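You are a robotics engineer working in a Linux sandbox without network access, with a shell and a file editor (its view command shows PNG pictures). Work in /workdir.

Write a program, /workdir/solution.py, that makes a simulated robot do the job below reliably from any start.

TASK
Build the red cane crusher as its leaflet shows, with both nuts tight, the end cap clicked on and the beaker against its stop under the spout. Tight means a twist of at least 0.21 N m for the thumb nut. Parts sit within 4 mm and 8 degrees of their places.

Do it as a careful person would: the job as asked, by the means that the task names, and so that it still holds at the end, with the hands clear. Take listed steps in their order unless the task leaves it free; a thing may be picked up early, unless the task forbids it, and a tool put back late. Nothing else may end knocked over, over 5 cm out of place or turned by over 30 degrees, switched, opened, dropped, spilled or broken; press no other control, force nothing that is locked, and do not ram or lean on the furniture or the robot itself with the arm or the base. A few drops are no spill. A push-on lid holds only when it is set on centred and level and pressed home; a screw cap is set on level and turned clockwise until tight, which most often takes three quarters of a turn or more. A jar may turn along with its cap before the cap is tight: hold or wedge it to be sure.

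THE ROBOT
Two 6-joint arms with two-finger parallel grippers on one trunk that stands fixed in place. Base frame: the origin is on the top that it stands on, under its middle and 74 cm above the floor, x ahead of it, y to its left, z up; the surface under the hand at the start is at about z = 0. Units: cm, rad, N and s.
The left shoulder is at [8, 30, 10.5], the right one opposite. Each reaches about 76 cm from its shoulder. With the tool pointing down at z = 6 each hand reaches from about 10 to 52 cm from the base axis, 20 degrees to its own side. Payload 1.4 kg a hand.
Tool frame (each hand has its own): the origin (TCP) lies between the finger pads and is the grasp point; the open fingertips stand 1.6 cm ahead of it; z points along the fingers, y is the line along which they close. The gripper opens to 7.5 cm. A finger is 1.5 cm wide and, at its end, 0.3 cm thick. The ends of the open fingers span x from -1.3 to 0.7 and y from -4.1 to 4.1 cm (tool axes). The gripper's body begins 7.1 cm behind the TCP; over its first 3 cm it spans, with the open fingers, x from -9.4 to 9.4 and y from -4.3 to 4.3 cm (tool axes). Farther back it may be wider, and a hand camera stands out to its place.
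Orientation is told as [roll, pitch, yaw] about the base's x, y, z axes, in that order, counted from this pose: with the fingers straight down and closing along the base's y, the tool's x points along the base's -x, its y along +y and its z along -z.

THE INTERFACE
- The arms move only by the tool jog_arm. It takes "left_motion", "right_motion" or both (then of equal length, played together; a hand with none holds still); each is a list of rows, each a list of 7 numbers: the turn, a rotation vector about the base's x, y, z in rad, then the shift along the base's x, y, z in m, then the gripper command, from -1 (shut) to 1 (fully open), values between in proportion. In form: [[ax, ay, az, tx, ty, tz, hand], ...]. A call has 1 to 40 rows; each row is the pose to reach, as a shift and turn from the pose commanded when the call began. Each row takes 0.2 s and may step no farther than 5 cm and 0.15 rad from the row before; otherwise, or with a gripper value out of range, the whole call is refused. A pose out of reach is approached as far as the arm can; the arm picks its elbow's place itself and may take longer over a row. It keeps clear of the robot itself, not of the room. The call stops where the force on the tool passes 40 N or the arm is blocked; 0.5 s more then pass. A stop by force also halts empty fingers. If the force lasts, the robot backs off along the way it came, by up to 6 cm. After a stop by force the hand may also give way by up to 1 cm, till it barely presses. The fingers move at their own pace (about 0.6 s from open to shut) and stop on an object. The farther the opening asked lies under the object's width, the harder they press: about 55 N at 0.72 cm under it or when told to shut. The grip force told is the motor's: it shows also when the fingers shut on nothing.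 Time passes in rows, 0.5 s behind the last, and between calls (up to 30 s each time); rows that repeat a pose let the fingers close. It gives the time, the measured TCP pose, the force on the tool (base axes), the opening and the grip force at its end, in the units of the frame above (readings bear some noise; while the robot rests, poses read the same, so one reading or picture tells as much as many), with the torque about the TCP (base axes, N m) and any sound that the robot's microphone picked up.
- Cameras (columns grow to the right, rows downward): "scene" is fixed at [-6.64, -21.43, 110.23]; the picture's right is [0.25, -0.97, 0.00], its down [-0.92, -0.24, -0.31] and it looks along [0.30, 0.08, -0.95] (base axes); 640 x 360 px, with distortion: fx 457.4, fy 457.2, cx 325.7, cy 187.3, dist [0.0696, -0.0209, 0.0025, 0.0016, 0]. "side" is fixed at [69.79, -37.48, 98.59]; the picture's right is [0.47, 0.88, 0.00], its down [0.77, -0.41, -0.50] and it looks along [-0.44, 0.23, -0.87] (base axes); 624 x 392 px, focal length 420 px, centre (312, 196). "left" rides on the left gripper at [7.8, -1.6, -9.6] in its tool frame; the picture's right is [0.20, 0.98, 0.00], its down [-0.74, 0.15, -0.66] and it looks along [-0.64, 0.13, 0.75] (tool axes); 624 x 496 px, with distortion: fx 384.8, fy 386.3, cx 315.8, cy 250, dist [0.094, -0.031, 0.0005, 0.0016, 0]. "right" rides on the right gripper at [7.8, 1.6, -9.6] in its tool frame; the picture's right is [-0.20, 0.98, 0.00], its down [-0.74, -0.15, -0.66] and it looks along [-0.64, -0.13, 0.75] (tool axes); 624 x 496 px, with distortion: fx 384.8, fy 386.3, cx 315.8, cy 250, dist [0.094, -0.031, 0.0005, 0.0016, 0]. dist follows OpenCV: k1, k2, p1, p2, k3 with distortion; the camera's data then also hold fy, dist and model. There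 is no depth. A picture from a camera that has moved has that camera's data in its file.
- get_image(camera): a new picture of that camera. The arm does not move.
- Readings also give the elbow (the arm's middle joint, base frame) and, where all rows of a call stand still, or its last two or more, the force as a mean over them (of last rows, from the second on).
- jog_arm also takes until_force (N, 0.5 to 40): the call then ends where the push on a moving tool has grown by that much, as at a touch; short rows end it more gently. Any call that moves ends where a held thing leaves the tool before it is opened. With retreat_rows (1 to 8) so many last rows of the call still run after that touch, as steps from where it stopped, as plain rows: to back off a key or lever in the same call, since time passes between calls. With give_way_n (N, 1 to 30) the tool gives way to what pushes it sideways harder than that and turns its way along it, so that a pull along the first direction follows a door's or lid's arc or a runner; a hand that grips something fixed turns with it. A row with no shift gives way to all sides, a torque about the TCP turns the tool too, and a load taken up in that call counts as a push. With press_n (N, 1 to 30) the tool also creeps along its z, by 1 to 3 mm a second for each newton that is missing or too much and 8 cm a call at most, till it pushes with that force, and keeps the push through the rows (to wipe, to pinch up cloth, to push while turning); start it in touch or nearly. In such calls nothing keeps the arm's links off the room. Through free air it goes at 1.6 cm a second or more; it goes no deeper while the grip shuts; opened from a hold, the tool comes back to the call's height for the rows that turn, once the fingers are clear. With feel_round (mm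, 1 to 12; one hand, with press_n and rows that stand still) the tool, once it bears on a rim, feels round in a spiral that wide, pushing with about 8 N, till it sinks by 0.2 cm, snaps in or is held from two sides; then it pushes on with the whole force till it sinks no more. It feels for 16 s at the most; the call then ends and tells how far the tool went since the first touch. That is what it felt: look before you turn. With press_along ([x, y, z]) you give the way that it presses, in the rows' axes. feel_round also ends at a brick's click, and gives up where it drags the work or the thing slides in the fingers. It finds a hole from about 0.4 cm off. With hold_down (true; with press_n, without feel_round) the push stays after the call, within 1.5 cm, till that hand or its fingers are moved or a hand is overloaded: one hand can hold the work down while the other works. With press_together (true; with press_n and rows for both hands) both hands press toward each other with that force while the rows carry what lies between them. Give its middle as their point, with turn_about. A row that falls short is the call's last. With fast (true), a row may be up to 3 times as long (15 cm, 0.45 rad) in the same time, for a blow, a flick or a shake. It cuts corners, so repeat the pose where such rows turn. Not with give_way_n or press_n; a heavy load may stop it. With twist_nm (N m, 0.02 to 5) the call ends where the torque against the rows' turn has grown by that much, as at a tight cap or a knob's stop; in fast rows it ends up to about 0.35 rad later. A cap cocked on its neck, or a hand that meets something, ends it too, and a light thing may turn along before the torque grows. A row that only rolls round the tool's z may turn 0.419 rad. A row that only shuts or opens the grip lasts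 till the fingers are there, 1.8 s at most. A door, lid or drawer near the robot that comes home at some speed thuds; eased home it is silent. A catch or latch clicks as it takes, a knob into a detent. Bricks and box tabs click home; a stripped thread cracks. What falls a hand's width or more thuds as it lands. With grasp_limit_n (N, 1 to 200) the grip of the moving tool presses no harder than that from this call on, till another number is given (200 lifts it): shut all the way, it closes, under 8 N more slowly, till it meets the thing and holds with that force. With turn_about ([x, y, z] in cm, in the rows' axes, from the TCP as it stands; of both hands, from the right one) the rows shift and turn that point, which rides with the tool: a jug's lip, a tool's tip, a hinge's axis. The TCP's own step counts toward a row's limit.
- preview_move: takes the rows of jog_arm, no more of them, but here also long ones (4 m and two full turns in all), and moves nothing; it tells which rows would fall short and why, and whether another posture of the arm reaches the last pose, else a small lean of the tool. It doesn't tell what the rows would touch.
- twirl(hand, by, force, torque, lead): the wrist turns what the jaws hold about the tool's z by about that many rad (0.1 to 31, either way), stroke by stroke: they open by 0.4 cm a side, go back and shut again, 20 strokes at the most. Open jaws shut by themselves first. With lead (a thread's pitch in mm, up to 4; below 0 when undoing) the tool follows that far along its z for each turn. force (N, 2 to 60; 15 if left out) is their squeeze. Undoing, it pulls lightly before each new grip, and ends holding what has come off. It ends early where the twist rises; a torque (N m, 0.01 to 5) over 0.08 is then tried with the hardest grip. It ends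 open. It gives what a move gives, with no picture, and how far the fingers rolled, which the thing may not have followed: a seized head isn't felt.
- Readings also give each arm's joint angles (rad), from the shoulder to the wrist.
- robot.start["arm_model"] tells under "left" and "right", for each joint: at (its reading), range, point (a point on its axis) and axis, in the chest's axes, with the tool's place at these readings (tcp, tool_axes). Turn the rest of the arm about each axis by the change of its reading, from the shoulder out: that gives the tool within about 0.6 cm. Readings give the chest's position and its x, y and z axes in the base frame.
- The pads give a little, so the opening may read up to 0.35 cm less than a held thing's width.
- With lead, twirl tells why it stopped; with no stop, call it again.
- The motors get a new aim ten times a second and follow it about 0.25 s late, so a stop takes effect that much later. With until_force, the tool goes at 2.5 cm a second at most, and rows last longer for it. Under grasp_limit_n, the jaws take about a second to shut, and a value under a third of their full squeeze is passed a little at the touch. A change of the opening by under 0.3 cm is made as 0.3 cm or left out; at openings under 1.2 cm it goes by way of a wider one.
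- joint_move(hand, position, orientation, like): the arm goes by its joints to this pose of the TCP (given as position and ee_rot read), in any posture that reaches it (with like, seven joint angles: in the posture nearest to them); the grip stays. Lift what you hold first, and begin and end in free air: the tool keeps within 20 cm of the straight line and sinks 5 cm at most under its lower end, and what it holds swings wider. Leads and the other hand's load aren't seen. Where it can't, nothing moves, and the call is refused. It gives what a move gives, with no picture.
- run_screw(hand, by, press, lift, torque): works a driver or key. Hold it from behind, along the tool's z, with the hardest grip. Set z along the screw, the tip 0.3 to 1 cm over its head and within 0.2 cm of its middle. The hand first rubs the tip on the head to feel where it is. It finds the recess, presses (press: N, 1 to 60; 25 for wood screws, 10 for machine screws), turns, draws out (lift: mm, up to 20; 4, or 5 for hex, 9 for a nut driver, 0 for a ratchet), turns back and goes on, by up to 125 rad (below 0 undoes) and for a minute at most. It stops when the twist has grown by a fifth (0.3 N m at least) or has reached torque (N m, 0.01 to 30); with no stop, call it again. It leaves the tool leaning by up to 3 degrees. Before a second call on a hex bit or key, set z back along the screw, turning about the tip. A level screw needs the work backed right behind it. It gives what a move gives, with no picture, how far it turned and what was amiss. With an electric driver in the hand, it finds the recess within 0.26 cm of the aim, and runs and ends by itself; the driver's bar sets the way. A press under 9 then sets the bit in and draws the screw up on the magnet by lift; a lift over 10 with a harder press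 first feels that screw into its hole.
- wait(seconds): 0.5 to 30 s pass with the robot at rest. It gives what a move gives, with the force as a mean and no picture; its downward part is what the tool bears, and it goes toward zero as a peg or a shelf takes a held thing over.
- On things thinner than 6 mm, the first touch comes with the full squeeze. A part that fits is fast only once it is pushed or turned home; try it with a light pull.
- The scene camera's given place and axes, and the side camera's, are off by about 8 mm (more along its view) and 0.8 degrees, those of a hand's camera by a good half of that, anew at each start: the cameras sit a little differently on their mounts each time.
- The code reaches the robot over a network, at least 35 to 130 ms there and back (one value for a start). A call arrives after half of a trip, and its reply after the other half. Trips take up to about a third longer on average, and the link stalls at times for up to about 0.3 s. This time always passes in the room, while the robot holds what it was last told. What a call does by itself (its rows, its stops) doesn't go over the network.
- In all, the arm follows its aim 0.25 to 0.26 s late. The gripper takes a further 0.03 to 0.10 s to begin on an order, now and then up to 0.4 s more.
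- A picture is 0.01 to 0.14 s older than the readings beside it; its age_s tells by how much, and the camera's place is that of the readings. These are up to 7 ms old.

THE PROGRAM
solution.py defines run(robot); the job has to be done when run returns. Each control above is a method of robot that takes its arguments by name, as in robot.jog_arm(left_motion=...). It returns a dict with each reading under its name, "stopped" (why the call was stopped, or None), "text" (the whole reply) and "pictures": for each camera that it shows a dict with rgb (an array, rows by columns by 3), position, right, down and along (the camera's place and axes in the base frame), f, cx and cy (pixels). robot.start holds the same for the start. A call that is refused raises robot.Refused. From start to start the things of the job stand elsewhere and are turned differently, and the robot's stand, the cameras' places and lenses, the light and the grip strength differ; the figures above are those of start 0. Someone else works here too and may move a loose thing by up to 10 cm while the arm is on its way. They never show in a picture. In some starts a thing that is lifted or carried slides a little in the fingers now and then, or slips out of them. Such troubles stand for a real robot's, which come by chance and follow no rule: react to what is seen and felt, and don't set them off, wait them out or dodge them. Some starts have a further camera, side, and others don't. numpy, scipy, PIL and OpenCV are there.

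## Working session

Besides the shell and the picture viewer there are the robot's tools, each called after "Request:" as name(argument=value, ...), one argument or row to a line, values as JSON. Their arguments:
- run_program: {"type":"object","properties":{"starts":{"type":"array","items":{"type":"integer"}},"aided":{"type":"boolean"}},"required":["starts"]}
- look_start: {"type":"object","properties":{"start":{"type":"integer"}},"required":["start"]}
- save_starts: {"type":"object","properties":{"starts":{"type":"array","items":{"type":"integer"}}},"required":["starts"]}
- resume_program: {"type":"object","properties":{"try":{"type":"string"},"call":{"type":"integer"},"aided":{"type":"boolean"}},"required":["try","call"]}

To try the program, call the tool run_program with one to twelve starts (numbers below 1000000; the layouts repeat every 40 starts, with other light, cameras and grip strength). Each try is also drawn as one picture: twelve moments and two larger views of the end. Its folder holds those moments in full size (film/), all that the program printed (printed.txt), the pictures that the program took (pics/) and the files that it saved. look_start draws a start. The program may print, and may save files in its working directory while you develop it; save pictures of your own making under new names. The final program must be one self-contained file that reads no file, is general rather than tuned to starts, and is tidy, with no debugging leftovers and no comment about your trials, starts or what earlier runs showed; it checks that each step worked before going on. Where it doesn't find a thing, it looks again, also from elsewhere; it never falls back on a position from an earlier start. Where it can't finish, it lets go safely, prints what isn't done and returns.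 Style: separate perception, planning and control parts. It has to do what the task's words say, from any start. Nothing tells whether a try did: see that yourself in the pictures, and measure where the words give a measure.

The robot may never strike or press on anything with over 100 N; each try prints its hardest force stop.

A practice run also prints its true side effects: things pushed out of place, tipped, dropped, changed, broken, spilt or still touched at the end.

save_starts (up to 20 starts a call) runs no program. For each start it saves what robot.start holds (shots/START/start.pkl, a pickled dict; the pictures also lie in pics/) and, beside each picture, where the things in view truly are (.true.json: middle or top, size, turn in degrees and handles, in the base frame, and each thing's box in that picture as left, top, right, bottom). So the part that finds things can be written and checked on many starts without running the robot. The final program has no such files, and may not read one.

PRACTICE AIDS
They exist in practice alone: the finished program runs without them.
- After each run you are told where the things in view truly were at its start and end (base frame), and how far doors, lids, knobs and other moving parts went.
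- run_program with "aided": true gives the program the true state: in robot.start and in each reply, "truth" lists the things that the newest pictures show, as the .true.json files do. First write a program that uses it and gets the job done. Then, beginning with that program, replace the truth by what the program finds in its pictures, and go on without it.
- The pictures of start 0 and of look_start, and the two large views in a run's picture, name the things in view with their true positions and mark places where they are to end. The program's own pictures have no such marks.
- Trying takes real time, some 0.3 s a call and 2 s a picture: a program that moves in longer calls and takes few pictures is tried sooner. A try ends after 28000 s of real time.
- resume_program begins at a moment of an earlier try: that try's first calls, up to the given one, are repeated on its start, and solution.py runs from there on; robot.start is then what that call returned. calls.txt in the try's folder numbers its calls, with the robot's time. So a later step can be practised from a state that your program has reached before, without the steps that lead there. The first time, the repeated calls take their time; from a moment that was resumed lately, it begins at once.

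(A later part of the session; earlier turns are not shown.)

```bash
cd /workdir && cat src/j_hands.py src/j_scout.py
```

```text
PARK = np.array([-1.1, -0.3, 1.25, 1.4, 1.57, 0.0])
FREE = 2.3


class Hands:
    """Moves the hands among the things on the table, and takes and lets go of parts."""

    def __init__(self, robot):
        self.drive, self.rng = Driver(robot), np.random.default_rng(0)
        self.arms, self.scene, self.held = self.drive.arms, Scene(), {}
        self.unseen, self.floor = [block((43, 90), (-100, 100), (0, 27.5))], 19.0
        self.last_seen = None

    def holds(self, hand):
        """Whether there is something between the fingers."""
        drive = self.drive
        return drive.readings[f"{hand}_grip_force"] > 4 and drive.opening(hand) > drive.asked[hand] + 0.08

    def forget(self, part):
        """Takes a part off the scene, to be sought round where it was."""
        self.scene.parts.remove(part)
        self.last_seen = part.kind, part.middle()

    def in_tool(self, hand):
        """The held part's pose in the tool frame."""
        return self.arms[hand].mount() @ self.held[hand].frame.at

    def riding(self, hand, *openings):
        balls = [hand_balls(hand, opening) for opening in openings or [self.drive.opening(hand)]]
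        if hand in self.held:
            own = self.held[hand].kind.balls
            balls.append(np.c_[carry(self.in_tool(hand), own[:, :3]), own[:, 3]])
        return np.concatenate(balls)

    def balls(self, hand, q=None):
        return self.arms[hand].balls(self.drive.joints(hand) if q is None else q, self.riding(hand))

    def space(self, hand, *openings, without=()):
        return Space(self.arms[hand], self.riding(hand, *openings), self.scene.solids(without) + self.unseen,
                     self.balls(OTHER[hand]), self.floor)

    def park(self, hand):
        if travel_between(self.drive.joints(hand), PARK) > 0.1:
            self.go(hand, PARK, tidy=False)

    def make_room(self, hand, postures):
        """Parks the other arm if it stands near any of the postures."""
        near = Space(self.arms[hand], self.riding(hand), [], self.balls(OTHER[hand]), floor=-99)
        alone = Space(self.arms[hand], self.riding(hand), [], floor=-99)
        if np.any(near.clearance(postures, 3.0) < alone.clearance(postures, 3.0) - 0.01):
            self.park(OTHER[hand])

    def go(self, hand, goal, opening=None, tidy=True):
        """Takes an arm to a posture, clear of everything; the fingers change their opening in free air."""
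        drive, start = self.drive, self.drive.joints(hand)
        if tidy:
            self.make_room(hand, start + (goal - start) * np.linspace(0.2, 1, 9)[:, None])
        openings = [drive.opening(hand)] + [opening] * (opening is not None)
        space, wide = self.space(hand), self.space(hand, *openings)
        unfound = {kind for kind in self.scene.missing() if kind.shape.size > 3}
        laden = hand in self.held and travel_between(start, goal) > 0.6 and unfound <= {self.held[hand].kind}
        if not laden and wide.line_is_free(start, goal, np.clip(wide.clearance([start, goal]).min() - 0.05, 0.8, FREE)):
            drive.follow(hand, [start, goal], opening=opening)
            return
        out = space.way_out(start, 1.0, self.rng)
        out += wide.way_out(out[-1], FREE, self.rng)[1:]
        into = wide.way_out(goal, FREE, self.rng)[::-1]
        try:
            between = laden and wide.low_way(out[-1], into[0], self.rng) or wide.path(out[-1], into[0], self.rng)
        except Trouble:
            if not tidy:
                raise
            self.park(OTHER[hand])
            between = self.space(hand, *openings).path(out[-1], into[0], self.rng)
        drive.follow(hand, out, 7.0)
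        drive.follow(hand, between, 14.0 if drive.load[hand] > 0.1 else 20.0, opening)
        drive.follow(hand, into, 7.0)

    def withdraw(self, hand, gap=1.5):
        self.drive.follow(hand, self.space(hand).way_out(self.drive.joints(hand), gap, self.rng), 7.0)

    def approach(self, hand, part, grip, grasp):
        """The opening, and the step back from a grasp, with which the fingers best get round a part."""
        arm, best = self.arms[hand], (-np.inf,)
        up = unit(Z - grasp[:3, 1] * grasp[2, 1])
        backs = [rot_about(grasp[:3, 1], turn) @ unit(share * up - (1 - share) * grasp[:3, 2]) * length
                 for share, turn in ((0, 0), (0.5, 0), (1, 0), (0, 0.5), (0, -0.5)) for length in (5.0, 3.5, 2.5)]
        steps = np.array([0, 0.15, 0.3, 0.5, 0.75, 1])[:, None, None] * backs
        q = arm.joints_for(shifted(grasp, steps)).reshape(-1, 6)
        for more in (2.0, 1.3, 0.8, 0.5):
            opening = min(grip.width + more, FULL_OPENING)
            space = Space(arm, hand_balls(hand, opening), self.scene.solids())
            gaps = space.clearance(q, 1.5, SLOPE).reshape(6, -1)
            merits = 3 * np.minimum(gaps.min(0), 0.6) + np.minimum(gaps, 0.9).mean(0) + gaps[-1] + 0.1 * norm(backs)
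            merits += 0.1 * more - 0.01 * np.arange(len(backs))
            if merits.max() > best[0]:
                best = merits.max(), gaps[:, merits.argmax()].min(), opening, backs[merits.argmax()]
        if best[1] < -GRAZE - 0.1:
            raise Trouble(f"no room for the fingers round the {part.kind.name}")
        return best[2:]

    def pinch(self, hand, part, grip):
        """Shuts the fingers on a part. Tells by how much they then stand wider than the grip's width."""
        self.drive.fingers(hand, max(grip.width - grip.slack - (0.45 if part.kind is BEAKER else 1.0), 0))
        log("closed", part.kind.name, round(self.drive.opening(hand) - grip.width, 2), self.drive.readings[f"{hand}_grip_force"])
        return self.drive.opening(hand) - grip.width

    def take_over(self, hand, part, grip):
        """Checks that the fingers have got a part, which from then on rides with the hand's camera."""
        drive, kind = self.drive, part.kind
        if not -0.45 - grip.slack < drive.opening(hand) - grip.width < 0.2:
            drive.fingers(hand, min(max(grip.width, drive.opening(hand)) + 1.0, FULL_OPENING))
            raise Missed(f"the fingers did not get the {kind.name}")
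        held = inverse(drive.tool(hand)) @ part.frame.world()
        point, axis = carry(held, grip.point), held[:3, 2]
        square = rot_onto(axis, axis if grip.slack else unit(axis * [1, 0, 1]))
        held = shifted(turn_about(point, square) @ held, -point[1] * Y)
        mount = self.arms[hand].mount()
        turn = np.kron(np.eye(2), mount[:3, :3])
        cov = doubt(np.array([0.7, 2, 0.7]) * DEG, (0.12, 0.05, 0.12))
        cov[:3, :3] += np.outer(axis, axis) * (4 * DEG) ** 2 * (kind.fold > 0)
        part.frame = Frame(inverse(mount) @ held, turn.T @ cov @ turn, Frame(drive.tool(hand) @ mount, None))
        self.scene.parts.remove(part)
        self.held[hand] = part

    def let_go(self, hand, more=0.7):
        """Opens the fingers a little; the part stays where it is."""
        part, at = self.held[hand], self.drive.tool(hand) @ self.in_tool(hand)
        self.drive.relax(hand)
        self.drive.fingers(hand, min(self.drive.opening(hand) + 0.1 + more, FULL_OPENING))
        del self.held[hand]
        part.loosen(at)
        self.scene.parts.append(part)
        return part


def cells(xs, ys, z=2.0):
    """Points over a part of the table, but for the robot's feet."""
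    points = Chart(xs, ys, 3.0).points(z).reshape(-1, 3)
    return points[np.min([norm(points[:, :2] - foot) for foot in ((0, 0), (6, 30), (6, -30))], 0) > 6]


class Scout(Hands):
    """Looks round with the hands' cameras till it knows where everything is."""

    def look(self, hand, *wishes, tries=300):
        """Takes pictures for wishes, each told as points, number of views, distances and earlier pictures."""
        if hand in self.held:
            return []
        space, lens, pictures = self.space(hand), self.drive.lenses[hand], []
        views = [q for points, count, distances, earlier in wishes
                 for q in plan_views(space, lens, points, count, distances, self.rng, self.scene.screens(), earlier, tries)]
        for q in in_short_order(self.drive.joints(hand), views):
            with contextlib.suppress(Trouble):
                self.go(hand, q, FULL_OPENING)
                pictures.append(self.drive.picture(hand))
        return pictures

    def survey(self):
        """Calibrates the arms and finds the base, the fixtures and the parts."""
        for hand in HANDS:
            across = heading(np.pi / 2 - SIDE[hand] * self.drive.joints(hand)[0])
            self.drive.reach(hand, nudged(self.drive.tool(hand), np.r_[-0.45 * across, -2, 0, 13]), 10.0)
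        pictures, scene = [], self.scene
        for turn in range(3):
            try:
                self.sweep(pictures, ("right", "left") if turn % 2 == 0 else ("left", "right"))
                calibration = self.calibrate(pictures)
                break
            except Trouble:
                if turn == 2:
                    raise
        find_fixtures(scene, pictures, calibration.points[calibration.sure])
        self.unseen, spots = [], find_plain_parts(scene, pictures, *self.table())
        level = [part for part in scene.parts if part.kind is not GEAR and abs(part.frame.at[2, 2]) > 0.9999]
        calibration.anchor([scene.base] + level, (3, 3, 2.5, 2, 1.6))
        self.examine(spots, pictures)
        if scene.missing():
            self.search(*self.table(), pictures)

    def sweep(self, pictures, order):
        """Adds pictures from high up, by each hand in turn, of the base, the leaflet and that hand's side."""
        self.park(order[1])
        pictures += self.look(order[0], (cells((18, 42), (-25, 36), 8.0), 4, (36, 55), ()))
        x, y = find_tray(pictures)[:2, 3]
        leaflet = np.array([(50 + z / 2, y + along, z) for along in range(-4, 30, 5) for z in (3, 10, 17, 24)])
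        for hand in order:
            count, side = (14, (y - 2, y + 61)) if hand == "left" else (11, (y - 56, y + 12))
            self.park(OTHER[hand])
            pictures += self.look(hand, (cells((x - 7, x + 7), (y - 8, y + 8), 8.0), 4, (24, 48), ()),
                                  (leaflet, 4, (26, 55), ()), (cells((5, 57), side), count, (26, 48), pictures), tries=500)

    def calibrate(self, pictures):
        calibration = Calibration(self.arms, pictures)
        for picture in pictures:
            postures = {picture.hand: self.arms[picture.hand].true_joints(picture.read), OTHER[picture.hand]: PARK}
            picture.place_robot([self.arms[h].balls(q, hand_balls(h, FULL_OPENING)) for h, q in postures.items()])
        base = Part(BASE, Frame(find_base(pictures), None))
        calibration.anchor([base], (20, 10, 5, 3, 3, 3, 3, 3, 3, 2.5, 2.5, 2))
        self.scene.base, self.scene.wood = base, wood_hues(pictures)
        for picture in pictures:
            picture.frame.cov = None
        return calibration

    def beware(self, spots=None):
        """Keeps the hands over whatever may stand unseen, anywhere or at the given spots."""
        tall = ({*ROLLS} & {*self.scene.missing()} if spots is None
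                else any(sign == "thick" and kinds_at(self.scene, sign, spot) for sign, spot in spots))
        self.floor = 15.0 if tall else 8.0

    def close_views(self, spot, pictures, count):
        """Adds to the pictures till so many show a spot from near by; returns those that do."""
        screens, near = self.scene.screens(), self.floor + 8
        points = spot + np.r_[2.5 * heading(np.arange(5) * 2 * np.pi / 5), [Z]]

        def good():
            return [picture for picture in pictures if norm(picture.eye() - spot) < near + 12
                    and picture.shows(points, 15).mean() > 0.8 and unhidden(points, picture.eye(), screens).mean() > 0.6]

        for hand, enough in zip(sorted(HANDS, key=lambda h: -SIDE[h] * spot[1]), (count, 2)):
            if len(good()) < enough:
                if norm(self.drive.balls(OTHER[hand])[0] - spot).min() < 25:
                    self.park(OTHER[hand])
                pictures += self.look(hand, (points, count - len(good()), (near, near + 10), good()), tries=150)
        return good()

    def inspect(self, spot, kinds, pictures, count=3):
        """Finds out from close views which of the kinds lies at a spot."""
        views = self.close_views(spot, pictures, count)
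        views += [picture for picture in best_views(pictures, spot, 2.0, 3, self.scene.screens()) if picture not in views]
        match = identify(self.scene, views, spot, kinds, True)
        if match.fit < 0.85:
            match = max(match, identify(self.scene, views, spot, kinds, False))
        log("inspect", spot, len(pictures), len(views), match.part and match.part.kind.name, match.evidence, match.fit)
        return match

    def examine(self, spots, pictures, most=20):
        """Inspects spots at which missing parts may lie; the doubtful ones last and twice."""
        scene, tried, doubtful = self.scene, [], []
        for sign, spot in spots:
            self.beware(spots)
            kinds = [kind for kind in kinds_at(scene, sign, spot)
                     if all(norm(spot - at) > 1.6 or kind not in those for at, those in tried)]
            if kinds and len(tried) < most:
                tried.append((spot, kinds))
                match = self.inspect(spot, kinds, pictures)
                if match.fit > 0.6:
                    large = match.part.kind.shape.size > 4
                    if not (accept(scene, match, 0.86, 130 if large else 60) or accept(scene, match, 0.7, 145 + 30 * large)):
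                        doubtful.append(match)
        for match in sorted(doubtful, reverse=True):
            if has_room(scene, match.part) and not by_a_foot(match.part.middle()):
                kinds = [kind for kind in scene.missing() if match.part.kind.signs[0] in kind.signs]
                accept(scene, self.inspect(match.part.middle(), kinds, pictures, 5), 0.68, 60)
        self.floor = 0.0

    def search(self, xs, ys, pictures, on_crusher=False):
        """Looks over a zone afresh for the missing parts."""
        self.beware()
        points = cells(xs, ys)
        for hand in HANDS:
            mine = points[SIDE[hand] * (points[:, 1] - self.scene.base.frame.at[1, 3] / 2) > -4]
            if len(mine) > len(points) / 4:
                self.park(OTHER[hand])
                pictures += self.look(hand, (mine, min(4 + len(mine) // 40, 12), (25, 42), pictures))
        self.examine(find_plain_parts(self.scene, pictures, xs, ys, on_crusher), pictures)

    def retrieve(self, needed):
        """Seeks a lost part where it was last known and round there; a kind that is needed, all over the table."""
        scene, pictures = self.scene, []
        if self.last_seen:
            (kind, (x, y, _)), self.last_seen = self.last_seen, None
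            self.examine([(kind.signs[0], np.r_[x, y, scene.ground(np.r_[x, y, 0]) + 1.2])], pictures)
            if kind in scene.missing():
                self.search((max(x - 15, 0), x + 15), (y - 15, y + 15), pictures, True)
            if kind in scene.missing():
                self.search(*self.table(), pictures, True)
        elif not scene.loose(needed):
            self.search(*self.table(), pictures, True)

    def view(self, thing, distances, count=2):
        """Fresh pictures of a thing, by the nearer hand if it is free."""
        middle, pictures = thing.middle(), []
        points = middle + 1.15 * (carry(thing.frame.world(), thing.kind.corners[::3]) - middle)
        for hand in sorted(HANDS, key=lambda each: -SIDE[each] * middle[1]):
            if len(pictures) < count and hand not in self.held:
                self.park(OTHER[hand])
                pictures += self.look(hand, (points, count, distances, ()), tries=150)
        return pictures

    def check_base(self):
        """Looks whether the base stands where it did, and finds it if it does not."""
        base, before = self.scene.base, self.scene.base.frame.at
        pictures = self.view(base, (30, 45))
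        if pictures and find_crusher(self.scene, pictures)[base][0] < 0.42:
            base.frame.at = before
            find_base_again(self.scene, self.view(base, (38, 52), 5))

    def table(self):
        """The spans of x and y in which parts may lie."""
        return (3, 60), self.scene.base.frame.at[1, 3] + np.array([-58, 62])
```

```bash
cd /workdir && for r in 029_start41 027_start28 028_start31 028_start0; do echo == $r; grep -A1 -B1 "^press" runs/$r/log.txt | grep -v "^--\|^measure\|^VERIFY" | sed -e 's/  */ /g;s/\[ /[/g;s/ \]/]/g' | cut -c1-135 | head -42; done; ./tr.sh 029 900 | grep -A1 start41
```

```text
== 029_start41
slide -0.25 0.11 [-0.04 0.13 -0.] [2.5, 0.0, 2.8]
press 6 -0.07 [-0.18 -0.21 0.] [0.6, -0.2, 5.9] []
press 9 -0.14 [-0.27 -0.27 0.] [1.1, 1.1, 11.8] []
press 12 -0.23 [-0.23 -0.36 0.] [0.1, -0.8, 14.6] []
press 15 -1.27 [-0.11 -1.32 0.] [1.5, -1.5, 12.3] []
press 18 -2.26 [-0.1 -2.33 0.] [0.5, -0.3, 7.7] []
press 21 -2.34 [-0.1 -2.41 0.] [0.6, 0.3, 12.9] []
press 24 -2.55 [-0.02 -2.53 0.] [-0.9, -1.1, 15.2] []
press 27 -3.97 [0.63 -4.05 0.] [0.9, 1.2, 10.6] []
press 30 -4.05 [0.62 -4.09 0.] [-0.4, 0.3, 13.1] []
press 33 -4.08 [0.7 -4.21 0.] [0.7, 1.4, 19.1] []
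press 36 -4.2 [0.73 -4.22 0.] [-2.4, -0.1, 19.5] []
press 39 -4.45 [0.87 -4.36 0.] [-2.4, 1.0, 21.3] []
press 42 -4.62 [0.89 -4.47 0.] [-2.3, 2.2, 22.5] []
press 45 -4.68 [0.91 -4.54 0.] [-2.8, 0.4, 28.0] []
press 48 -4.72 [1.02 -4.62 0.] [-3.3, 4.2, 33.2] []
press 51 -4.77 [1.01 -4.67 0.] [-2.3, 1.7, 38.2] []
 in fitting: the end cap does not snap on
slide -0.25 0.23 [0.01 0.11 -0.] [0.0, 0.3, 2.3]
press 6 -0.05 [-0.26 0.05 -0.] [-0.2, -0.5, 6.5] []
press 9 -0.41 [-0.39 -0.15 -0.] [0.6, 2.1, 9.9] []
 ! 1161 jog_arm [('heard', 'snap')]
press 12 -0.61 [-0.4 -0.23 -0.] [0.4, 1.1, 11.6] ['snap']
== 027_start28
slide -0.25 0.38 [0.21 0.13 0.] [0.9, 1.1, 3.4]
press 6 0.1 [0.11 -0.06 0.] [0.1, -1.0, 7.7] []
press 9 -0.18 [0.03 -0.14 0.] [0.5, -1.0, 11.6] []
press 12 -0.54 [0.03 -0.26 0.] [1.3, 0.7, 11.6] []
press 15 -0.74 [-0.03 -0.46 0.] [0.8, 0.9, 14.9] []
press 18 -1.05 [-0.05 -0.58 0.] [2.2, 1.0, 19.6] []
press 21 -1.19 [-0.05 -0.64 0.] [3.0, 2.7, 24.8] []
 ! 931 jog_arm [('stopped', 'stopped in row 3 (right hand): the arm was blocked; the commanded pose is now the measured one'), ('heard'
press 24 0.07 [0.35 0.19 0.] [-1.0, -1.4, 3.2] ['snap']
== 028_start31
slide -0.25 0.12 [0.06 0.12 -0.] [0.2, 0.4, 2.9]
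press 6 -0.19 [0.05 -0.02 0.] [-0.2, -0.6, 8.7] []
press 9 -0.63 [-0.11 -0.3 0.] [0.6, 1.6, 10.3] []
press 12 -0.77 [-0.08 -0.32 0.] [-0.3, 0.5, 14.4] []
press 15 -1.04 [-0.19 -0.45 0.] [2.1, 1.8, 15.9] []
press 18 -1.23 [-0.25 -0.49 0.] [0.8, 1.2, 18.3] []
press 21 -1.35 [-0.14 -0.61 0.] [1.5, 1.8, 26.2] []
 ! 1185 jog_arm [('stopped', 'stopped in row 3 (right hand): the arm was blocked; the commanded pose is now the measured one'), ('heard
press 24 -0.12 [0.08 0.16 -0.] [-1.9, -2.2, 3.3] ['snap']
== 028_start0
slide -0.25 0.26 [0.29 0.07 0.] [-0.6, -0.9, 7.5]
press 6 0.11 [0.21 -0.25 -0.] [-0.4, -0.9, 9.2] []
press 9 -0.09 [0.16 -0.36 -0.] [0.2, -0.4, 12.2] []
press 12 -0.29 [0.24 -0.48 -0.] [0.8, 0.1, 16.2] []
press 15 -0.36 [0.24 -0.59 -0.] [0.2, -0.4, 16.8] []
press 18 -0.56 [0.23 -0.81 -0.] [-0.9, 1.0, 18.6] []
press 21 -0.62 [0.19 -0.83 -0.] [0.7, 0.1, 22.7] []
 ! 1411 jog_arm [('heard', 'snap')]
press 24 -0.7 [0.2 -0.91 -0.] [2.9, 1.4, 25.7] ['snap']
-- 029_start41
 1 4: short roll has slipped from fingers; 1 9: bush is not where it was; 1 11: left arm stopped on its way (stopped in row 16 (left hand): held thing left tool; commanded pose is now measured one); 1 18: end cap does not go in; 1 18: end cap does not snap on; 1 18: end cap is not where it was; 3 18: left arm stopped on its way (left hand out of reach, approached as far as arm can); 3 19: right arm stopped on its way (right hand out of reach, approached as far as arm can);
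```

```bash
cd /workdir && cat src/g_track.py; cat dev/lib.py | head -70
```

```text
# ======================================================================================================================
# Perception: following the work
# ======================================================================================================================

def find_nearby(part, picture, screens, span, lying):
    """How well a picture shows a part, lying or in the air, within a span of its place, and its frame there."""
    shape, at, picture.frame.cov = part.kind.shape, part.frame.world(), None
    flat = lying and abs(at[2, 2]) > 0.997
    cov = doubt(np.array([1, 1, 5] if flat else [4, 4, 5]) * DEG, (0.4, 0.4, 0.15 if lying else 0.4))
    plane = np.eye(3) if lying else picture.frame.at[:3, :3]

    def settled(start, within):
        steps = np.arange(-within, within + 0.01, 0.06)
        start = seek(shape, start, [picture], lattice(steps, steps, [0]) @ plane.T, screens)[1]
        return refine(shape, start, [picture], screens, cov, (3, 3, 3, 2.5, 2, 1.6))[1:]

    best = settled(at, span)
    if best[0] < 0.6 and part.kind is GEAR:
        best = max([best] + [settled(at @ spin(turn * DEG), span) for turn in (-10, 10)], key=lambda found: found[0])
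    if best[0] < (0.45 if lying else 0.7) and shape.size > 4:
        for shift in lattice(*[(-0.55, 0, 0.55)] * 3) * span * [1, 1, 0.4 if lying else 1]:
            fit, frame = settled(shifted(at, shift), 0.18)
            best = (fit, frame) if fit > best[0] + 0.05 else best
    return best


def find_in_hand(part, picture, mount):
    """Fits a held part's pose to its hand's picture; it may have slid and swung between the pads. Tells how well the
    two then agree."""
    shape, before, pads = part.kind.shape, part.frame.at, inverse(mount)
    part.frame.parent, kept, picture.frame.cov = picture.frame, picture.frame.cov, None

    def settled(start, reaches):
        part.frame.at = start
        for some in (reaches, (2.5, 2, 1.6)):
            outlines = [Outline(picture, shape, part.frame)]
            settle(outlines, {part.frame: start}, some, keep=False)
        return agreement(outlines)[0], part.frame.at

    fit, at = settled(before, (2.5,))
    if fit < 0.75:
        fit, at = max((fit + 0.05, at), settled(before, (6, 3, 3)), key=lambda found: found[0])
    if fit < 0.6:
        steps, camera = np.arange(-1.0, 1.01, 0.1), picture.frame.at
        shifts = lattice(steps, [0], steps) @ (camera @ pads)[:3, :3].T
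        swings = [turn_about(carry(pads, 0.7 * Z), rot_about(pads[:3, 1], angle)) for angle in np.arange(-45, 46, 3) * DEG]
        found = sorted((seek(shape, camera @ swing @ before, [picture], shifts) for swing in swings), key=lambda f: -f[0])
        for _, start in found[:4]:
            other_fit, other = settled(inverse(camera) @ start, (3, 3))
            if other_fit > max(fit + 0.1, 0.5):
                fit, at = other_fit, other
    part.frame.at, picture.frame.cov = at, kept
    log("hold", round(fit, 2), step_between(mount @ before, mount @ at) * [57, 57, 57, 1, 1, 1])
    return fit


def find_crusher(scene, pictures, held=None):
    """Settles the cameras, the crusher with its parts and a held part on pictures. Tells for each part how well it
    agrees with them, and how much of its edges they show; for the base, it tells that of the whole crusher."""
    scene.base.frame.cov = doubt(np.array([0.02, 0.02, 0.3]) * DEG, (0.1, 0.1, 0.01))
    crusher, loose = [scene.base] + [part for part in scene.parts if part.seat], [held] if held else []
    priors = {each.frame: each.frame.at for each in pictures + crusher + loose}
    for picture in pictures:
        picture.frame.cov = doubt(0.5 * DEG, 0.2)

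    def outlines_of(thing):
        screens = scene.screens([thing]) + [s for part in loose if part is not thing for s in part.screens()]
        return [Outline(picture, thing.kind.shape, thing.frame, screens) for picture in pictures]

    whole = [base.take_in(parts) for base, *parts in zip(*map(outlines_of, crusher))]
    settle(whole + sum(map(outlines_of, loose), []), priors, (14, 5), keep=False)
    outlines = {thing: outlines_of(thing) for thing in crusher + loose}
    settle(sum(outlines.values(), []), priors, (5, 3, 3, 2.5, 2, 1.6), keep=False)
    found = {thing: agreement(each) for thing, each in outlines.items()}
    found[scene.base] = agreement(sum((outlines[thing] for thing in crusher), []))
    log("measure", *[f"{p.hand[0]} %.2f/%d" % agreement([outlines[t][k] for t in crusher]) for k, p in enumerate(pictures)], *[f"held {o.picture.hand[0]} %.2f/%d" % agreement([o]) for t in loose for o in outlines[t]], "bias", *[step_between(priors[p.frame], p.frame.at) * [57, 57, 57, 1, 1, 1] for p in pictures])
    snap(sum(outlines.values(), []), (crusher + loose)[-1])
    return found


def find_turn(scene, part, pictures):
    """Finds how far a seated part is turned about its axis."""
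    screens = scene.screens([part])

    def evidence(turn):
        frame = Frame(part.seat.at(turn), None, scene.base.frame)
        found = [Outline(picture, part.kind.shape, frame, screens).scores(3) for picture in pictures]
        return sum(scores.max() - 0.25 * weight for scores, weight in found)

    turns = yaw_of(part.frame.at) + np.arange(0, 360 / part.kind.fold, 1.5) * DEG
    part.frame.at = part.seat.at(max(turns, key=evidence))


def find_in_seat(scene, part, pictures):
    """The pose, in the base's frame, in which pictures show a part in or before its seat; None if they do not."""
    shape, base, screens = part.kind.shape, scene.base.frame, scene.screens([part])
    turned = [other for other, (fit, weight) in find_crusher(scene, pictures).items()
              if fit < {CRANK: 0.7, GEAR: 0.6}.get(other.kind, -np.inf) and weight > 30]
    for other in turned:
        find_turn(scene, other, pictures)
    if turned:
        find_crusher(scene, pictures)
    for picture in pictures:
        picture.frame.cov = doubt(0.05 * DEG, 0.02)
    shifts = np.outer(np.arange(-0.3, 1.8, 0.05), base.at[:3, :3] @ part.seat.out)

    def settled(start):
        start = seek(shape, start, pictures, shifts, screens)[1]
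        return refine(shape, start, pictures, screens, doubt(3 * DEG, 0.2), (3, 3, 2.5, 2))

    found = [settled(part.frame.world())]
    if found[0][1] < 0.6 and part.kind is PLATE:
        found += [settled(base.at @ pose(part.seat.place, rot_about(Y, tilt))) for tilt in np.arange(-9, 9.1, 1.5) * DEG]
    weight, fit, frame = max(found, key=lambda each: each[1])
    at = inverse(base.at) @ frame.at
    log("VERIFY", part.kind.name, fit, weight, at[:3, 3] - part.seat.place, at[:2, 2] / DEG, yaw_of(at) / DEG)
    return at if fit > 0.42 and weight > 20 else None


def sits_well(seat, at):
    """Whether a part in a pose, told in the base's frame, sits in a seat."""
    along, across = seat.offset(at)
    return along < 0.33 and across < 0.33 and at[2, 2] > np.cos(6.5 * DEG)


def find_base_again(scene, pictures):
    """Finds the base, if it was moved, in pictures from high up."""
    starts, level = [scene.base.frame.at], doubt([1e-4, 1e-4, 0.1], [2, 2, 0.01])
    with contextlib.suppress(Trouble):
        starts.append(find_base(pictures))
    found = [refine(BASE.shape, start, pictures, (), level, (20, 20, 10, 5, 3, 3, 3, 2.5, 2))
             for start in starts]
    _, fit, frame = max(found, key=lambda each: each[1])
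    log("BASE", [each[1] for each in found], step_between(scene.base.frame.at, frame.at) * [57, 57, 57, 1, 1, 1])
    if fit > 0.35:
        scene.base.frame.at = frame.at


import sys,pickle,glob,time,os
os.environ['OMP_NUM_THREADS']='1'
sys.path.insert(0,'/workdir');sys.path.insert(0,'/workdir/tmp')
from mont import mont
from truth import truth
exec(compile(''.join(open(f).read() for f in sorted(glob.glob('/workdir/src/*.py'))),'/workdir/tmp/all.py','exec'))
open('/workdir/tmp/all.py','w').write(''.join(open(f).read() for f in sorted(glob.glob('/workdir/src/*.py'))))
cv2.setNumThreads(1)
np.set_printoptions(precision=2,suppress=True,linewidth=170)
NOM={h:Arm(h) for h in HANDS}
def rpy(e): return Rotation.from_euler('xyz',e).as_matrix()@TOOL_DOWN
def old(run):
    out=[]
    for f in sorted(glob.glob(f'/workdir/runs/{run}/p*.pkl')):
        d=pickle.load(open(f,'rb'))
        if d['cam'] in HANDS and d['tag']!='grip':
            L=d['last'];d['q']={h:NOM[h].joints_for(pose(L[h+'_position'],rpy(L[h+'_ee_rot']))) for h in HANDS};d['shot']=d['r']['pictures'][d['cam']];out.append(d)
    return out
def oldpic(d,M,cov=doubt(.12*DEG,.05)):
    h=d['cam'];B=[M[k].balls(M[k].true_joints(d['q'][k]),hand_balls(k,d['last'][k+'_opening'])) for k in HANDS]
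    return Picture(d['shot'],h,d['q'][h],Frame(M[h].camera(d['q'][h])[0],cov),B)
def models(): return {h:Arm(h) for h in HANDS}
def showm(M):
    for h in HANDS: v=M[h].values;print('  ',h,'off',v[:6]/DEG,'sag',v[6:12]/DEG,'mount',v[12:15]/DEG,v[15:18],'foot',v[18:21]/DEG,v[21:])
def loadK(s):
    D=old(f'005_start{s}')+(old(f'008_start{s}') if s!=22 else [])
    a,b,cams,sup,*_=pickle.load(open(f'/workdir/tmp/K{s}.pkl','rb'));M=models();M['left'].values=a;M['right'].values=b
    P=[oldpic(d,M) for d in D]
    for p,c,n in zip(P,cams,sup):
        if n>60: p.frame.at=c;p.frame.cov=doubt(.05*DEG,.03)
        p.n=n
    return P,M
def tri(obs):
    A=0;b=0
    for p,px in obs:
        r=unit(p.frame.at[:3,:3]@np.r_[p.slopes([px])[0],1]);m=np.eye(3)-np.outer(r,r);A=A+m;b=b+m@p.eye()
    x=np.linalg.solve(A,b);return x,max(norm(p.project(x)[0]-px) for p,px in obs)
def draw(o,size=300,pad=1.15,mark=True,r=12):
    pts,px,n,w=o.lay();c=(px.min(0)+px.max(0))/2;half=max(12,(px.max(0)-px.min(0)).max()/2*pad);k=size/2/half
    M=np.array([[-k,0,size/2+k*c[0]],[0,-k,size/2+k*c[1]]]);im=cv2.warpAffine((255*(o.picture.rgb[:,:,::-1]/255.)**0.8).astype(np.uint8),M,(size,size),flags=cv2.INTER_CUBIC)
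    if mark:
        for p in px@M[:,:2].T+M[:,2]: cv2.circle(im,tuple(np.round(p*16).astype(int)),r,(255,255,0),-1,cv2.LINE_AA,4)
    return im

def survey(run,M=None):
    """pictures of a dev run, as the program would have them"""
    M=M or models();P=[]
    meta=pickle.load(open(f'/workdir/runs/{run}/meta.pkl','rb'));files=sorted(glob.glob(f'/workdir/runs/{run}/keep/*.png'));files=[f for f in files if not os.path.basename(f).startswith('000')]
    assert len(files)==len(meta),(len(files),len(meta))
    for m,f in zip(meta,files):
        L=m['last'];q={h:NOM[h].joints_for(pose(L[h+'_position'],rpy(L[h+'_ee_rot']))) for h in HANDS}
        d=dict(cam=m['cam'],last=L,q=q,shot=dict(m['lens'],rgb=cv2.imread(f)[:,:,::-1].copy()))
        P.append(oldpic(d,M));P[-1].d=d
    return P,M
def sheet(P,cols=6,scale=.42,out='/workdir/tmp/a.png'):
    ims=[]
    for k,p in enumerate(P):
        im=np.ascontiguousarray((p if isinstance(p,np.ndarray) else p.rgb)[::-1,::-1,::-1]);cv2.putText(im,str(k),(5,45),0,1.6,(0,255,255),3);ims.append(im)
    mont(ims,cols,out,scale)
def calib(run):
    """survey pictures with their (cached) unanchored calibration"""
    P,M=survey(run);f=f'/workdir/tmp/U{run}.pkl'
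    if not os.path.exists(f):
        C=Calibration(M,P);pickle.dump((M['left'].values,M['right'].values,{k:v for k,v in vars(C).items() if k not in('arms','pictures')}),open(f,'wb'));return P,M,C
    M['left'].values,M['right'].values,v=pickle.load(open(f,'rb'));C=Calibration.__new__(Calibration);vars(C).update(v,arms=M,pictures=P);C._place_cameras();return P,M,C
def reball(P,M):
    for p in P: p.place_robot([M[k].balls(M[k].true_joints(p.d['q'][k]),hand_balls(k,p.d['last'][k+'_opening'])) for k in HANDS])
def tbase(s):
    b=[t for t in truth(s%40) if t['name']=='crusher base'][0];return b['centre'][:2],b['yaw']
def anchored(s):
```

```bash
cd /workdir && python3 dev/vv.py 029_start43 73 84; for d in runs/02[7-9]_start*; do awk -v d=$(basename $d) '/^LEG 18/{p=1; h=$0} /^LEG 19/{p=0} p&&/^hold/{ if ($0 ~ / -?([3-9]|[1-9][0-9])\.[0-9]+ /) print d, $0}' $d/log.txt; done | sed -e 's/  */ /g' | head -20; grep -h "^LEG 18" runs/02[7-9]_start*/log.txt | grep False | sed -e 's/  */ /g;s/.*\] //' | awk '{print $1}' | sort | uniq -c
```

```text
029_start41 hold 0.77 [-0.03 13.69 -0.03 0.05 -0.03 0.51]
029_start41 hold 0.63 [-0.06 10.66 -0.04 -0.17 -0.02 0.62]
029_start43 hold 0.62 [-0.06 11.74 0.08 0.03 -0. 0.39]
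029_start43 hold 0.62 [-0.2 -3.23 0.29 -0.38 -0. -0.59]
029_start73 hold 0.72 [-0.06 3.45 0.06 -0.04 0.01 -0.01]
029_start73 hold 0.52 [ -0.19 -37.92 0.06 -0.28 -0. 0.55]
029_start73 hold 0.54 [ 0.11 -30.69 0.04 -0.79 0.03 -0.3 ]
029_start73 hold 0.63 [ 0.1 -19.37 0.11 -0.42 0.03 -0.16]
      1 -52.5
      3 30.0
      6 37.5
      2 45.0
      6 67.5
      4 75.0
```

View /workdir/tmp/a.png

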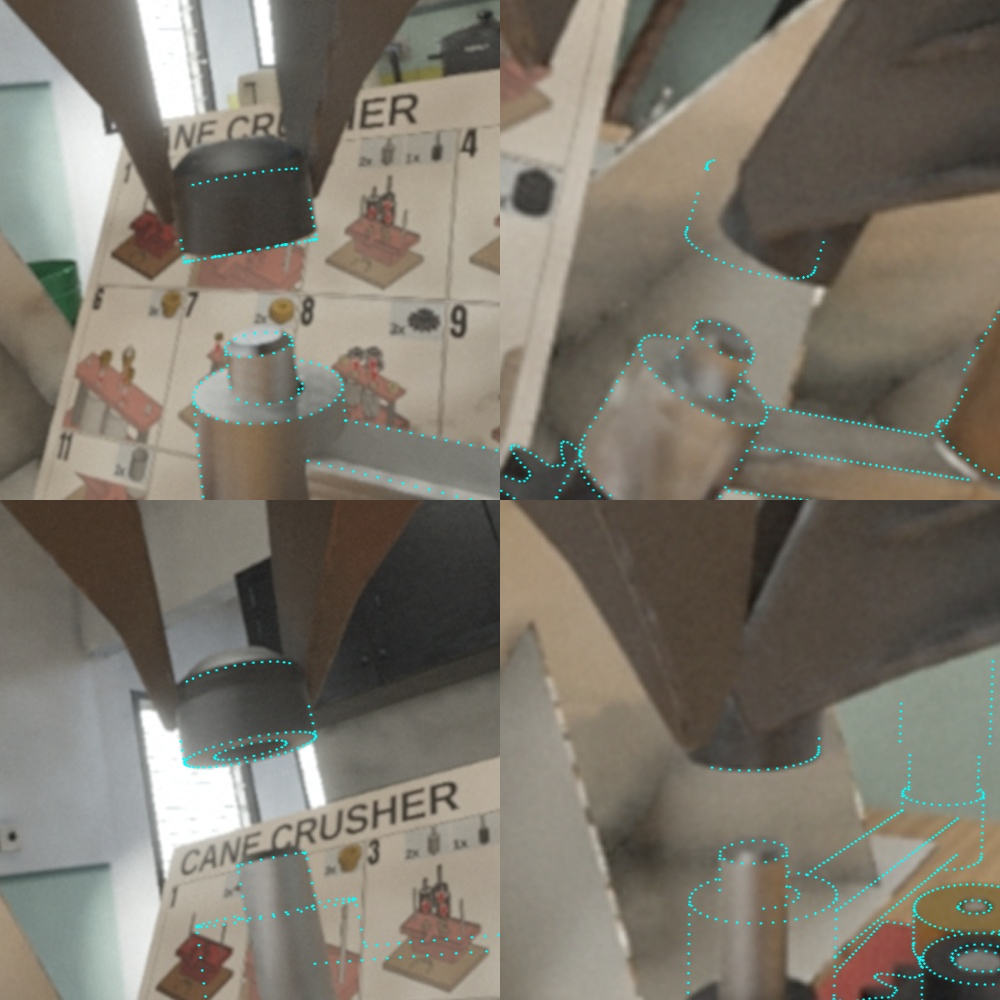

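```bash
cd /workdir && cat > tmp/s1.py <<'E'
import re,glob,os
for d in sorted(glob.glob('/workdir/runs/02[5-9]_start*')):
    f=d+'/log.txt'
    if not os.path.exists(f): continue
    L=open(f).read().split('\n');kind=None
    for i,l in enumerate(L):
        if l.startswith('LEG'):
            kind=' '.join(l.split('[')[0].split()[1:-1]);lean=l.split(']')[1].split()[0]
        if l.startswith('hold'):
            v=[float(x) for x in re.findall(r'-?\d+\.?\d*',l)]
            if abs(v[2])>5:
                nxt=''
                for m in L[i+1:i+8]:
                    if m.startswith('measure') and 'held' in m: nxt=' '.join(re.findall(r'held \w \S+',m));break
                    if m.startswith(('put','LEG','TROUBLE','PASS')): nxt=m[:40];break
                prev=[m for m in L[max(0,i-3):i] if m.startswith(('peck','press','slide','TROUBLE'))]
                print(os.path.basename(d),kind,lean,v[0],v[2],v[4],v[6],'|',nxt,'|',prev[-1][:12] if prev else '')
E
python3 tmp/s1.py
```

```text
026_start16 4 short roll 60.0 0.52 -21.78 -1.76 2.33 | TROUBLE the left hand cannot bring the p | TROUBLE the 
026_start2 3 long roll 60.0 0.71 -5.84 -0.5 0.74 | held l 0.69/114 held r 0.73/122 | 
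027_start0 3 long roll 30.0 0.73 6.22 1.1 -0.77 | held l 0.73/152 held r 0.78/146 | peck 1.5 1.6
027_start12 19 beaker 67.5 0.73 10.58 0.31 -0.72 | held r 0.73/111 | 
028_start22 11 bush 67.5 0.66 -7.33 -0.19 0.03 | held r 0.60/71 | peck 3.6 2.7
028_start22 14 gear 67.5 0.62 15.32 0.15 -0.55 | held r 0.70/197 | peck 5.0 4.7
028_start31 3 long roll 22.5 0.72 5.47 0.53 -0.36 | held l 0.66/138 held r 0.73/61 | peck 1.5 1.3
028_start31 11 bush 67.5 0.64 -6.74 -0.18 0.06 | held r 0.64/99 held l 0.77/81 | 
028_start38 4 short roll 22.5 0.6 5.31 -0.13 -0.42 | held l 0.60/152 held r 0.50/104 | 
029_start41 1 bush 7.5 0.69 5.96 0.2 -0.09 | held l 0.70/94 held r 0.27/20 | 
029_start41 18 end cap -52.5 0.77 13.69 0.05 0.51 | held r 0.64/33 held l 0.19/38 | 
029_start41 18 end cap -52.5 0.63 10.66 -0.17 0.62 | held r 0.65/36 held l 0.12/64 | peck 0.78 1.
029_start43 18 end cap 45.0 0.62 11.74 0.03 0.39 | held r 0.54/50 held l 0.03/17 | 
029_start55 3 long roll 120.0 0.58 -14.55 1.15 2.77 | put [ 0.05 -0.97  0.59] | 
029_start73 10 bush 60.0 0.61 -6.12 0.11 0.05 | held l 0.72/90 held r 0.60/83 | 
029_start73 11 bush 37.5 0.62 -5.33 -0.44 0.77 | held l 0.70/75 held r 0.45/44 | 
029_start73 18 end cap 37.5 0.52 -37.92 -0.28 0.55 | held r 0.55/58 held l 0.09/20 | peck 0.78 0.
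029_start73 18 end cap 37.5 0.54 -30.69 -0.79 -0.3 | held r 0.63/51 held l 0.28/30 | TROUBLE the 
029_start73 18 end cap 37.5 0.63 -19.37 -0.42 -0.16 | put [-0.03  0.07  0.17] | TROUBLE the 
029_start78 4 short roll 22.5 0.62 5.46 -0.05 0.04 | held l 0.64/150 held r 0.76/100 | 
```

```bash
cd /workdir && sed -n '/^class Outline/,$p' src/d_sight.py
```

```text
class Outline:
    """The edges of a shape that a picture should show."""

    def __init__(self, picture, shape, frame, screens=()):
        self.picture, self.frame = picture, frame
        at = frame.world()
        eye = carry(inverse(at), picture.eye())
        rows = shape.edges(eye)
        stride = max(1, int(2.5 * norm(eye - shape.middle) / picture.focal[0] / shape.pitch))
        rows = rows[::stride]
        rows = rows[unhidden(rows[:, :3] + 0.025 * rows[:, 6:9], eye, shape.fine)]
        whole = len(rows)
        points = carry(at, rows[:, :3] + 0.025 * rows[:, 6:9])
        seen = picture.shows(points)
        seen[seen] = unhidden(points[seen], picture.eye(), screens)
        self.rows, self.share = rows[seen], seen.sum() / max(whole, 1)
        self.rows[:, 9] *= stride

    def take_in(self, others):
        """Adds the edges of outlines whose frames ride on this one's."""
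        self.rows = np.concatenate([self.rows] + [Shape.placed(other.rows, other.frame.at) for other in others])
        return self

    def lay(self):
        """Points, pixels, normals in the picture and weights of the edge samples, as the frames stand now."""
        at = self.frame.world()
        points = carry(at, self.rows[:, :3])
        pixels, _ = self.picture.project(points)
        along = (self.picture.project(points + 0.01 * self.rows[:, 3:6] @ at[:3, :3].T)[0] - pixels) / 0.01
        weights = np.minimum(1.0, norm(along) * self.rows[:, 9] / 4)
        return points, pixels, unit(along)[:, ::-1] * [1, -1], weights

    def scores(self, reach=0, step=1):
        """The summed edge response for each shift in the picture, on a square of `reach` steps, and the weight."""
        _, pixels, normals, weights = self.lay()
        if not len(pixels):
            return np.zeros((2 * reach + 1,) * 2, np.float32), 0.0
        twice = (np.c_[normals[:, 0] ** 2 - normals[:, 1] ** 2, 2 * normals.prod(1)] * weights[:, None])
        if not reach:
            return np.sum(sample(self.picture.ridges(), pixels[None] + BORDER)[0] * twice, keepdims=True), weights.sum()
        span = 2 * reach * step + 1
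        windows = np.lib.stride_tricks.sliding_window_view(self.picture.ridges(), (span, span), (0, 1))
        columns, rows = np.round(np.clip(pixels, 0, self.picture.size - 1)).astype(int).T + BORDER - reach * step
        found = windows[..., ::step, ::step][rows, columns]
        return np.einsum("nkab,nk->ab", found, twice.astype(np.float32)), weights.sum()

    def misses(self, reach):
        """Points, normals and weights of the samples, with how many pixels off the nearest good edge lies. Beyond a
        reach of 3 pixels the outline is matched as a whole."""
        points, pixels, normals, weights = self.lay()
        if reach > 3:
            shifts = lattice(*[np.arange(-reach, reach + 1)] * 2)[:, ::-1]
            scores, weight = self.scores(reach)
            merit = cv2.GaussianBlur(scores, (0, 0), 0.7).ravel() * (1 - 0.15 * dot(shifts, shifts) / reach ** 2)
            return points, normals, weights * np.clip(merit.max() / (weight + 2), 0, 1), normals @ shifts[merit.argmax()]
        steps = np.arange(-reach - 1.0, reach + 1.25, 0.5)
        line = pixels[:, None] + steps[:, None] * normals[:, None]
        aside = 1.2 * normals[:, None, ::-1] * [1, -1]
        tones = sum(sample(self.picture.tones(), line + k * aside) for k in (-1, 0, 1)) / 3
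        slope, steps = norm(tones[:, 2:] - tones[:, :-2]), steps[1:-1]
        peak = (slope[:, 1:-1] >= slope[:, :-2]) & (slope[:, 1:-1] > slope[:, 2:])
        merit = peak * np.sqrt(slope[:, 1:-1]) * np.exp(-0.8 * (steps[1:-1] / reach) ** 2)
        row, k = np.arange(len(points)), merit.argmax(1) + 1
        before, top, after = (slope[row, k + d] for d in (-1, 0, 1))
        miss = steps[k] + 0.25 * (after - before) / np.maximum(2 * top - before - after, 1e-6)
        return points, normals, weights * peak.any(1) * top ** 2 / (top ** 2 + 0.025 ** 2), np.clip(miss, -9, 9)

    def pulls(self, points, normals):
        """For each frame on which the samples depend, how its step moves them along their normals (pixels)."""
        camera = self.picture.frame.world()
        local = carry(inverse(camera), points)
        rate = np.c_[normals, -dot(normals, local[:, :2]) / local[:, 2]] * self.picture.focal[0] / local[:, 2:]
        rate = rate @ camera[:3, :3].T
        mine, cameras = self.frame.chain(), self.picture.frame.chain()
        for frame in mine + cameras:
            sign = (frame in mine) - (frame in cameras)
            if sign:
                axes = frame.parent.world()[:3, :3] if frame.parent else np.eye(3)
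                yield frame, sign * np.c_[np.cross(points - frame.world()[:3, 3], rate) @ axes, rate @ axes]


def agreement(outlines):
    """How well outlines lie on edges, from about 0 to 1, and how much edge there is to tell by."""
    total, weight = np.sum([(0.0, 0.0)] + [(s[0, 0], w) for s, w in (o.scores() for o in outlines)], 0)
    return total / (weight + 2), weight


def edge_terms(outlines, frames, reach):
    """For all edge samples: how each step of the frames moves them, their weights and their misses."""
    terms = []
    for outline in outlines:
        points, normals, weights, misses = outline.misses(reach)
        rates = np.zeros((len(points), len(frames), 6), np.float32)
        for frame, pull in outline.pulls(points, normals):
            if frame in frames:
                rates[:, frames.index(frame)] = pull
        terms.append((rates.reshape(len(points), -1), weights / (1 + weights.sum() / 150), misses))
    return (np.concatenate(column) for column in zip(*terms))


def settle(outlines, priors=None, reaches=(3, 2.5, 2, 1.6, 1.6), keep=True):
    """Moves the frames so that the outlines lie on edges. With `keep`, what was learnt goes into their covariances."""
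    outlines = [o for o in outlines if len(o.rows) > 3]
    frames = list(dict.fromkeys(f for o in outlines for f in o.frame.chain() + o.picture.frame.chain()))
    frames = [f for f in frames if f.cov is not None]
    if not frames:
        return
    priors = {f: (priors or {}).get(f, f.at) for f in frames}
    stiffness = block_diag(*[np.linalg.inv(f.cov) for f in frames])
    for reach in reaches:
        rates, weights, misses = edge_terms(outlines, frames, reach)
        back = stiffness @ np.concatenate([step_between(f.at, priors[f]) for f in frames])
        step = np.zeros(len(back))
        for width in (0.6, 0.4, 0.3):
            trusted = rates.T * (weights / (1 + ((misses - rates @ step) / (width * reach)) ** 2) ** 1.5)
            knowledge = stiffness + trusted @ rates
            step = np.linalg.solve(knowledge, back + trusted @ misses)
        for frame, move in zip(frames, step.reshape(-1, 6)):
            frame.at = nudged(frame.at, move)
    if keep:
        cov = np.linalg.inv(knowledge).reshape(len(frames), 6, len(frames), 6)
        for k, frame in enumerate(frames):
            frame.cov = cov[k, :, k]


def seek(shape, at, pictures, shifts, screens=(), bonus=None):
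    """The shift of a pose at which a shape's edges best meet the pictures': (evidence, shifted pose). `bonus` gives
    further scores for the shifts in a picture."""
    middle, frame, total = carry(at, shape.middle), Frame(at, None), np.zeros(len(shifts))
    for picture in pictures:
        pixels = picture.project(np.r_[[middle], middle + shifts])[0]
        offsets = pixels[1:] - pixels[0]
        step = 1 if np.abs(offsets).max() < 14 else 2
        reach = int(min(np.abs(offsets).max() + 2, BORDER) / step)
        scores, weight = Outline(picture, shape, frame, screens).scores(reach, step)
        scores = (cv2.dilate(scores, None) + scores) / 2 + (bonus(at, picture, reach, step) if bonus else 0)
        total += sample(scores, (offsets / step + reach)[None])[0] - 0.2 * weight
    return total.max(), shifted(at, shifts[total.argmax()])


def refine(shape, at, pictures, screens, cov, reaches=(3, 2.5, 2)):
    """A shape's frame settled on pictures, with the weight of its edges and their agreement. The cameras give way as
    far as they are in doubt, and are put back."""
    frame = Frame(at, cov)
    priors = {each: each.at for each in [frame] + [picture.frame for picture in pictures]}
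    for part in (reaches[:2], reaches[2:]):
        outlines = [Outline(picture, shape, frame, screens) for picture in pictures]
        settle(outlines, priors, part, keep=False)
    fit, weight = agreement(outlines)
    for picture in pictures:
        picture.frame.at = priors[picture.frame]
    return weight, fit, frame
```

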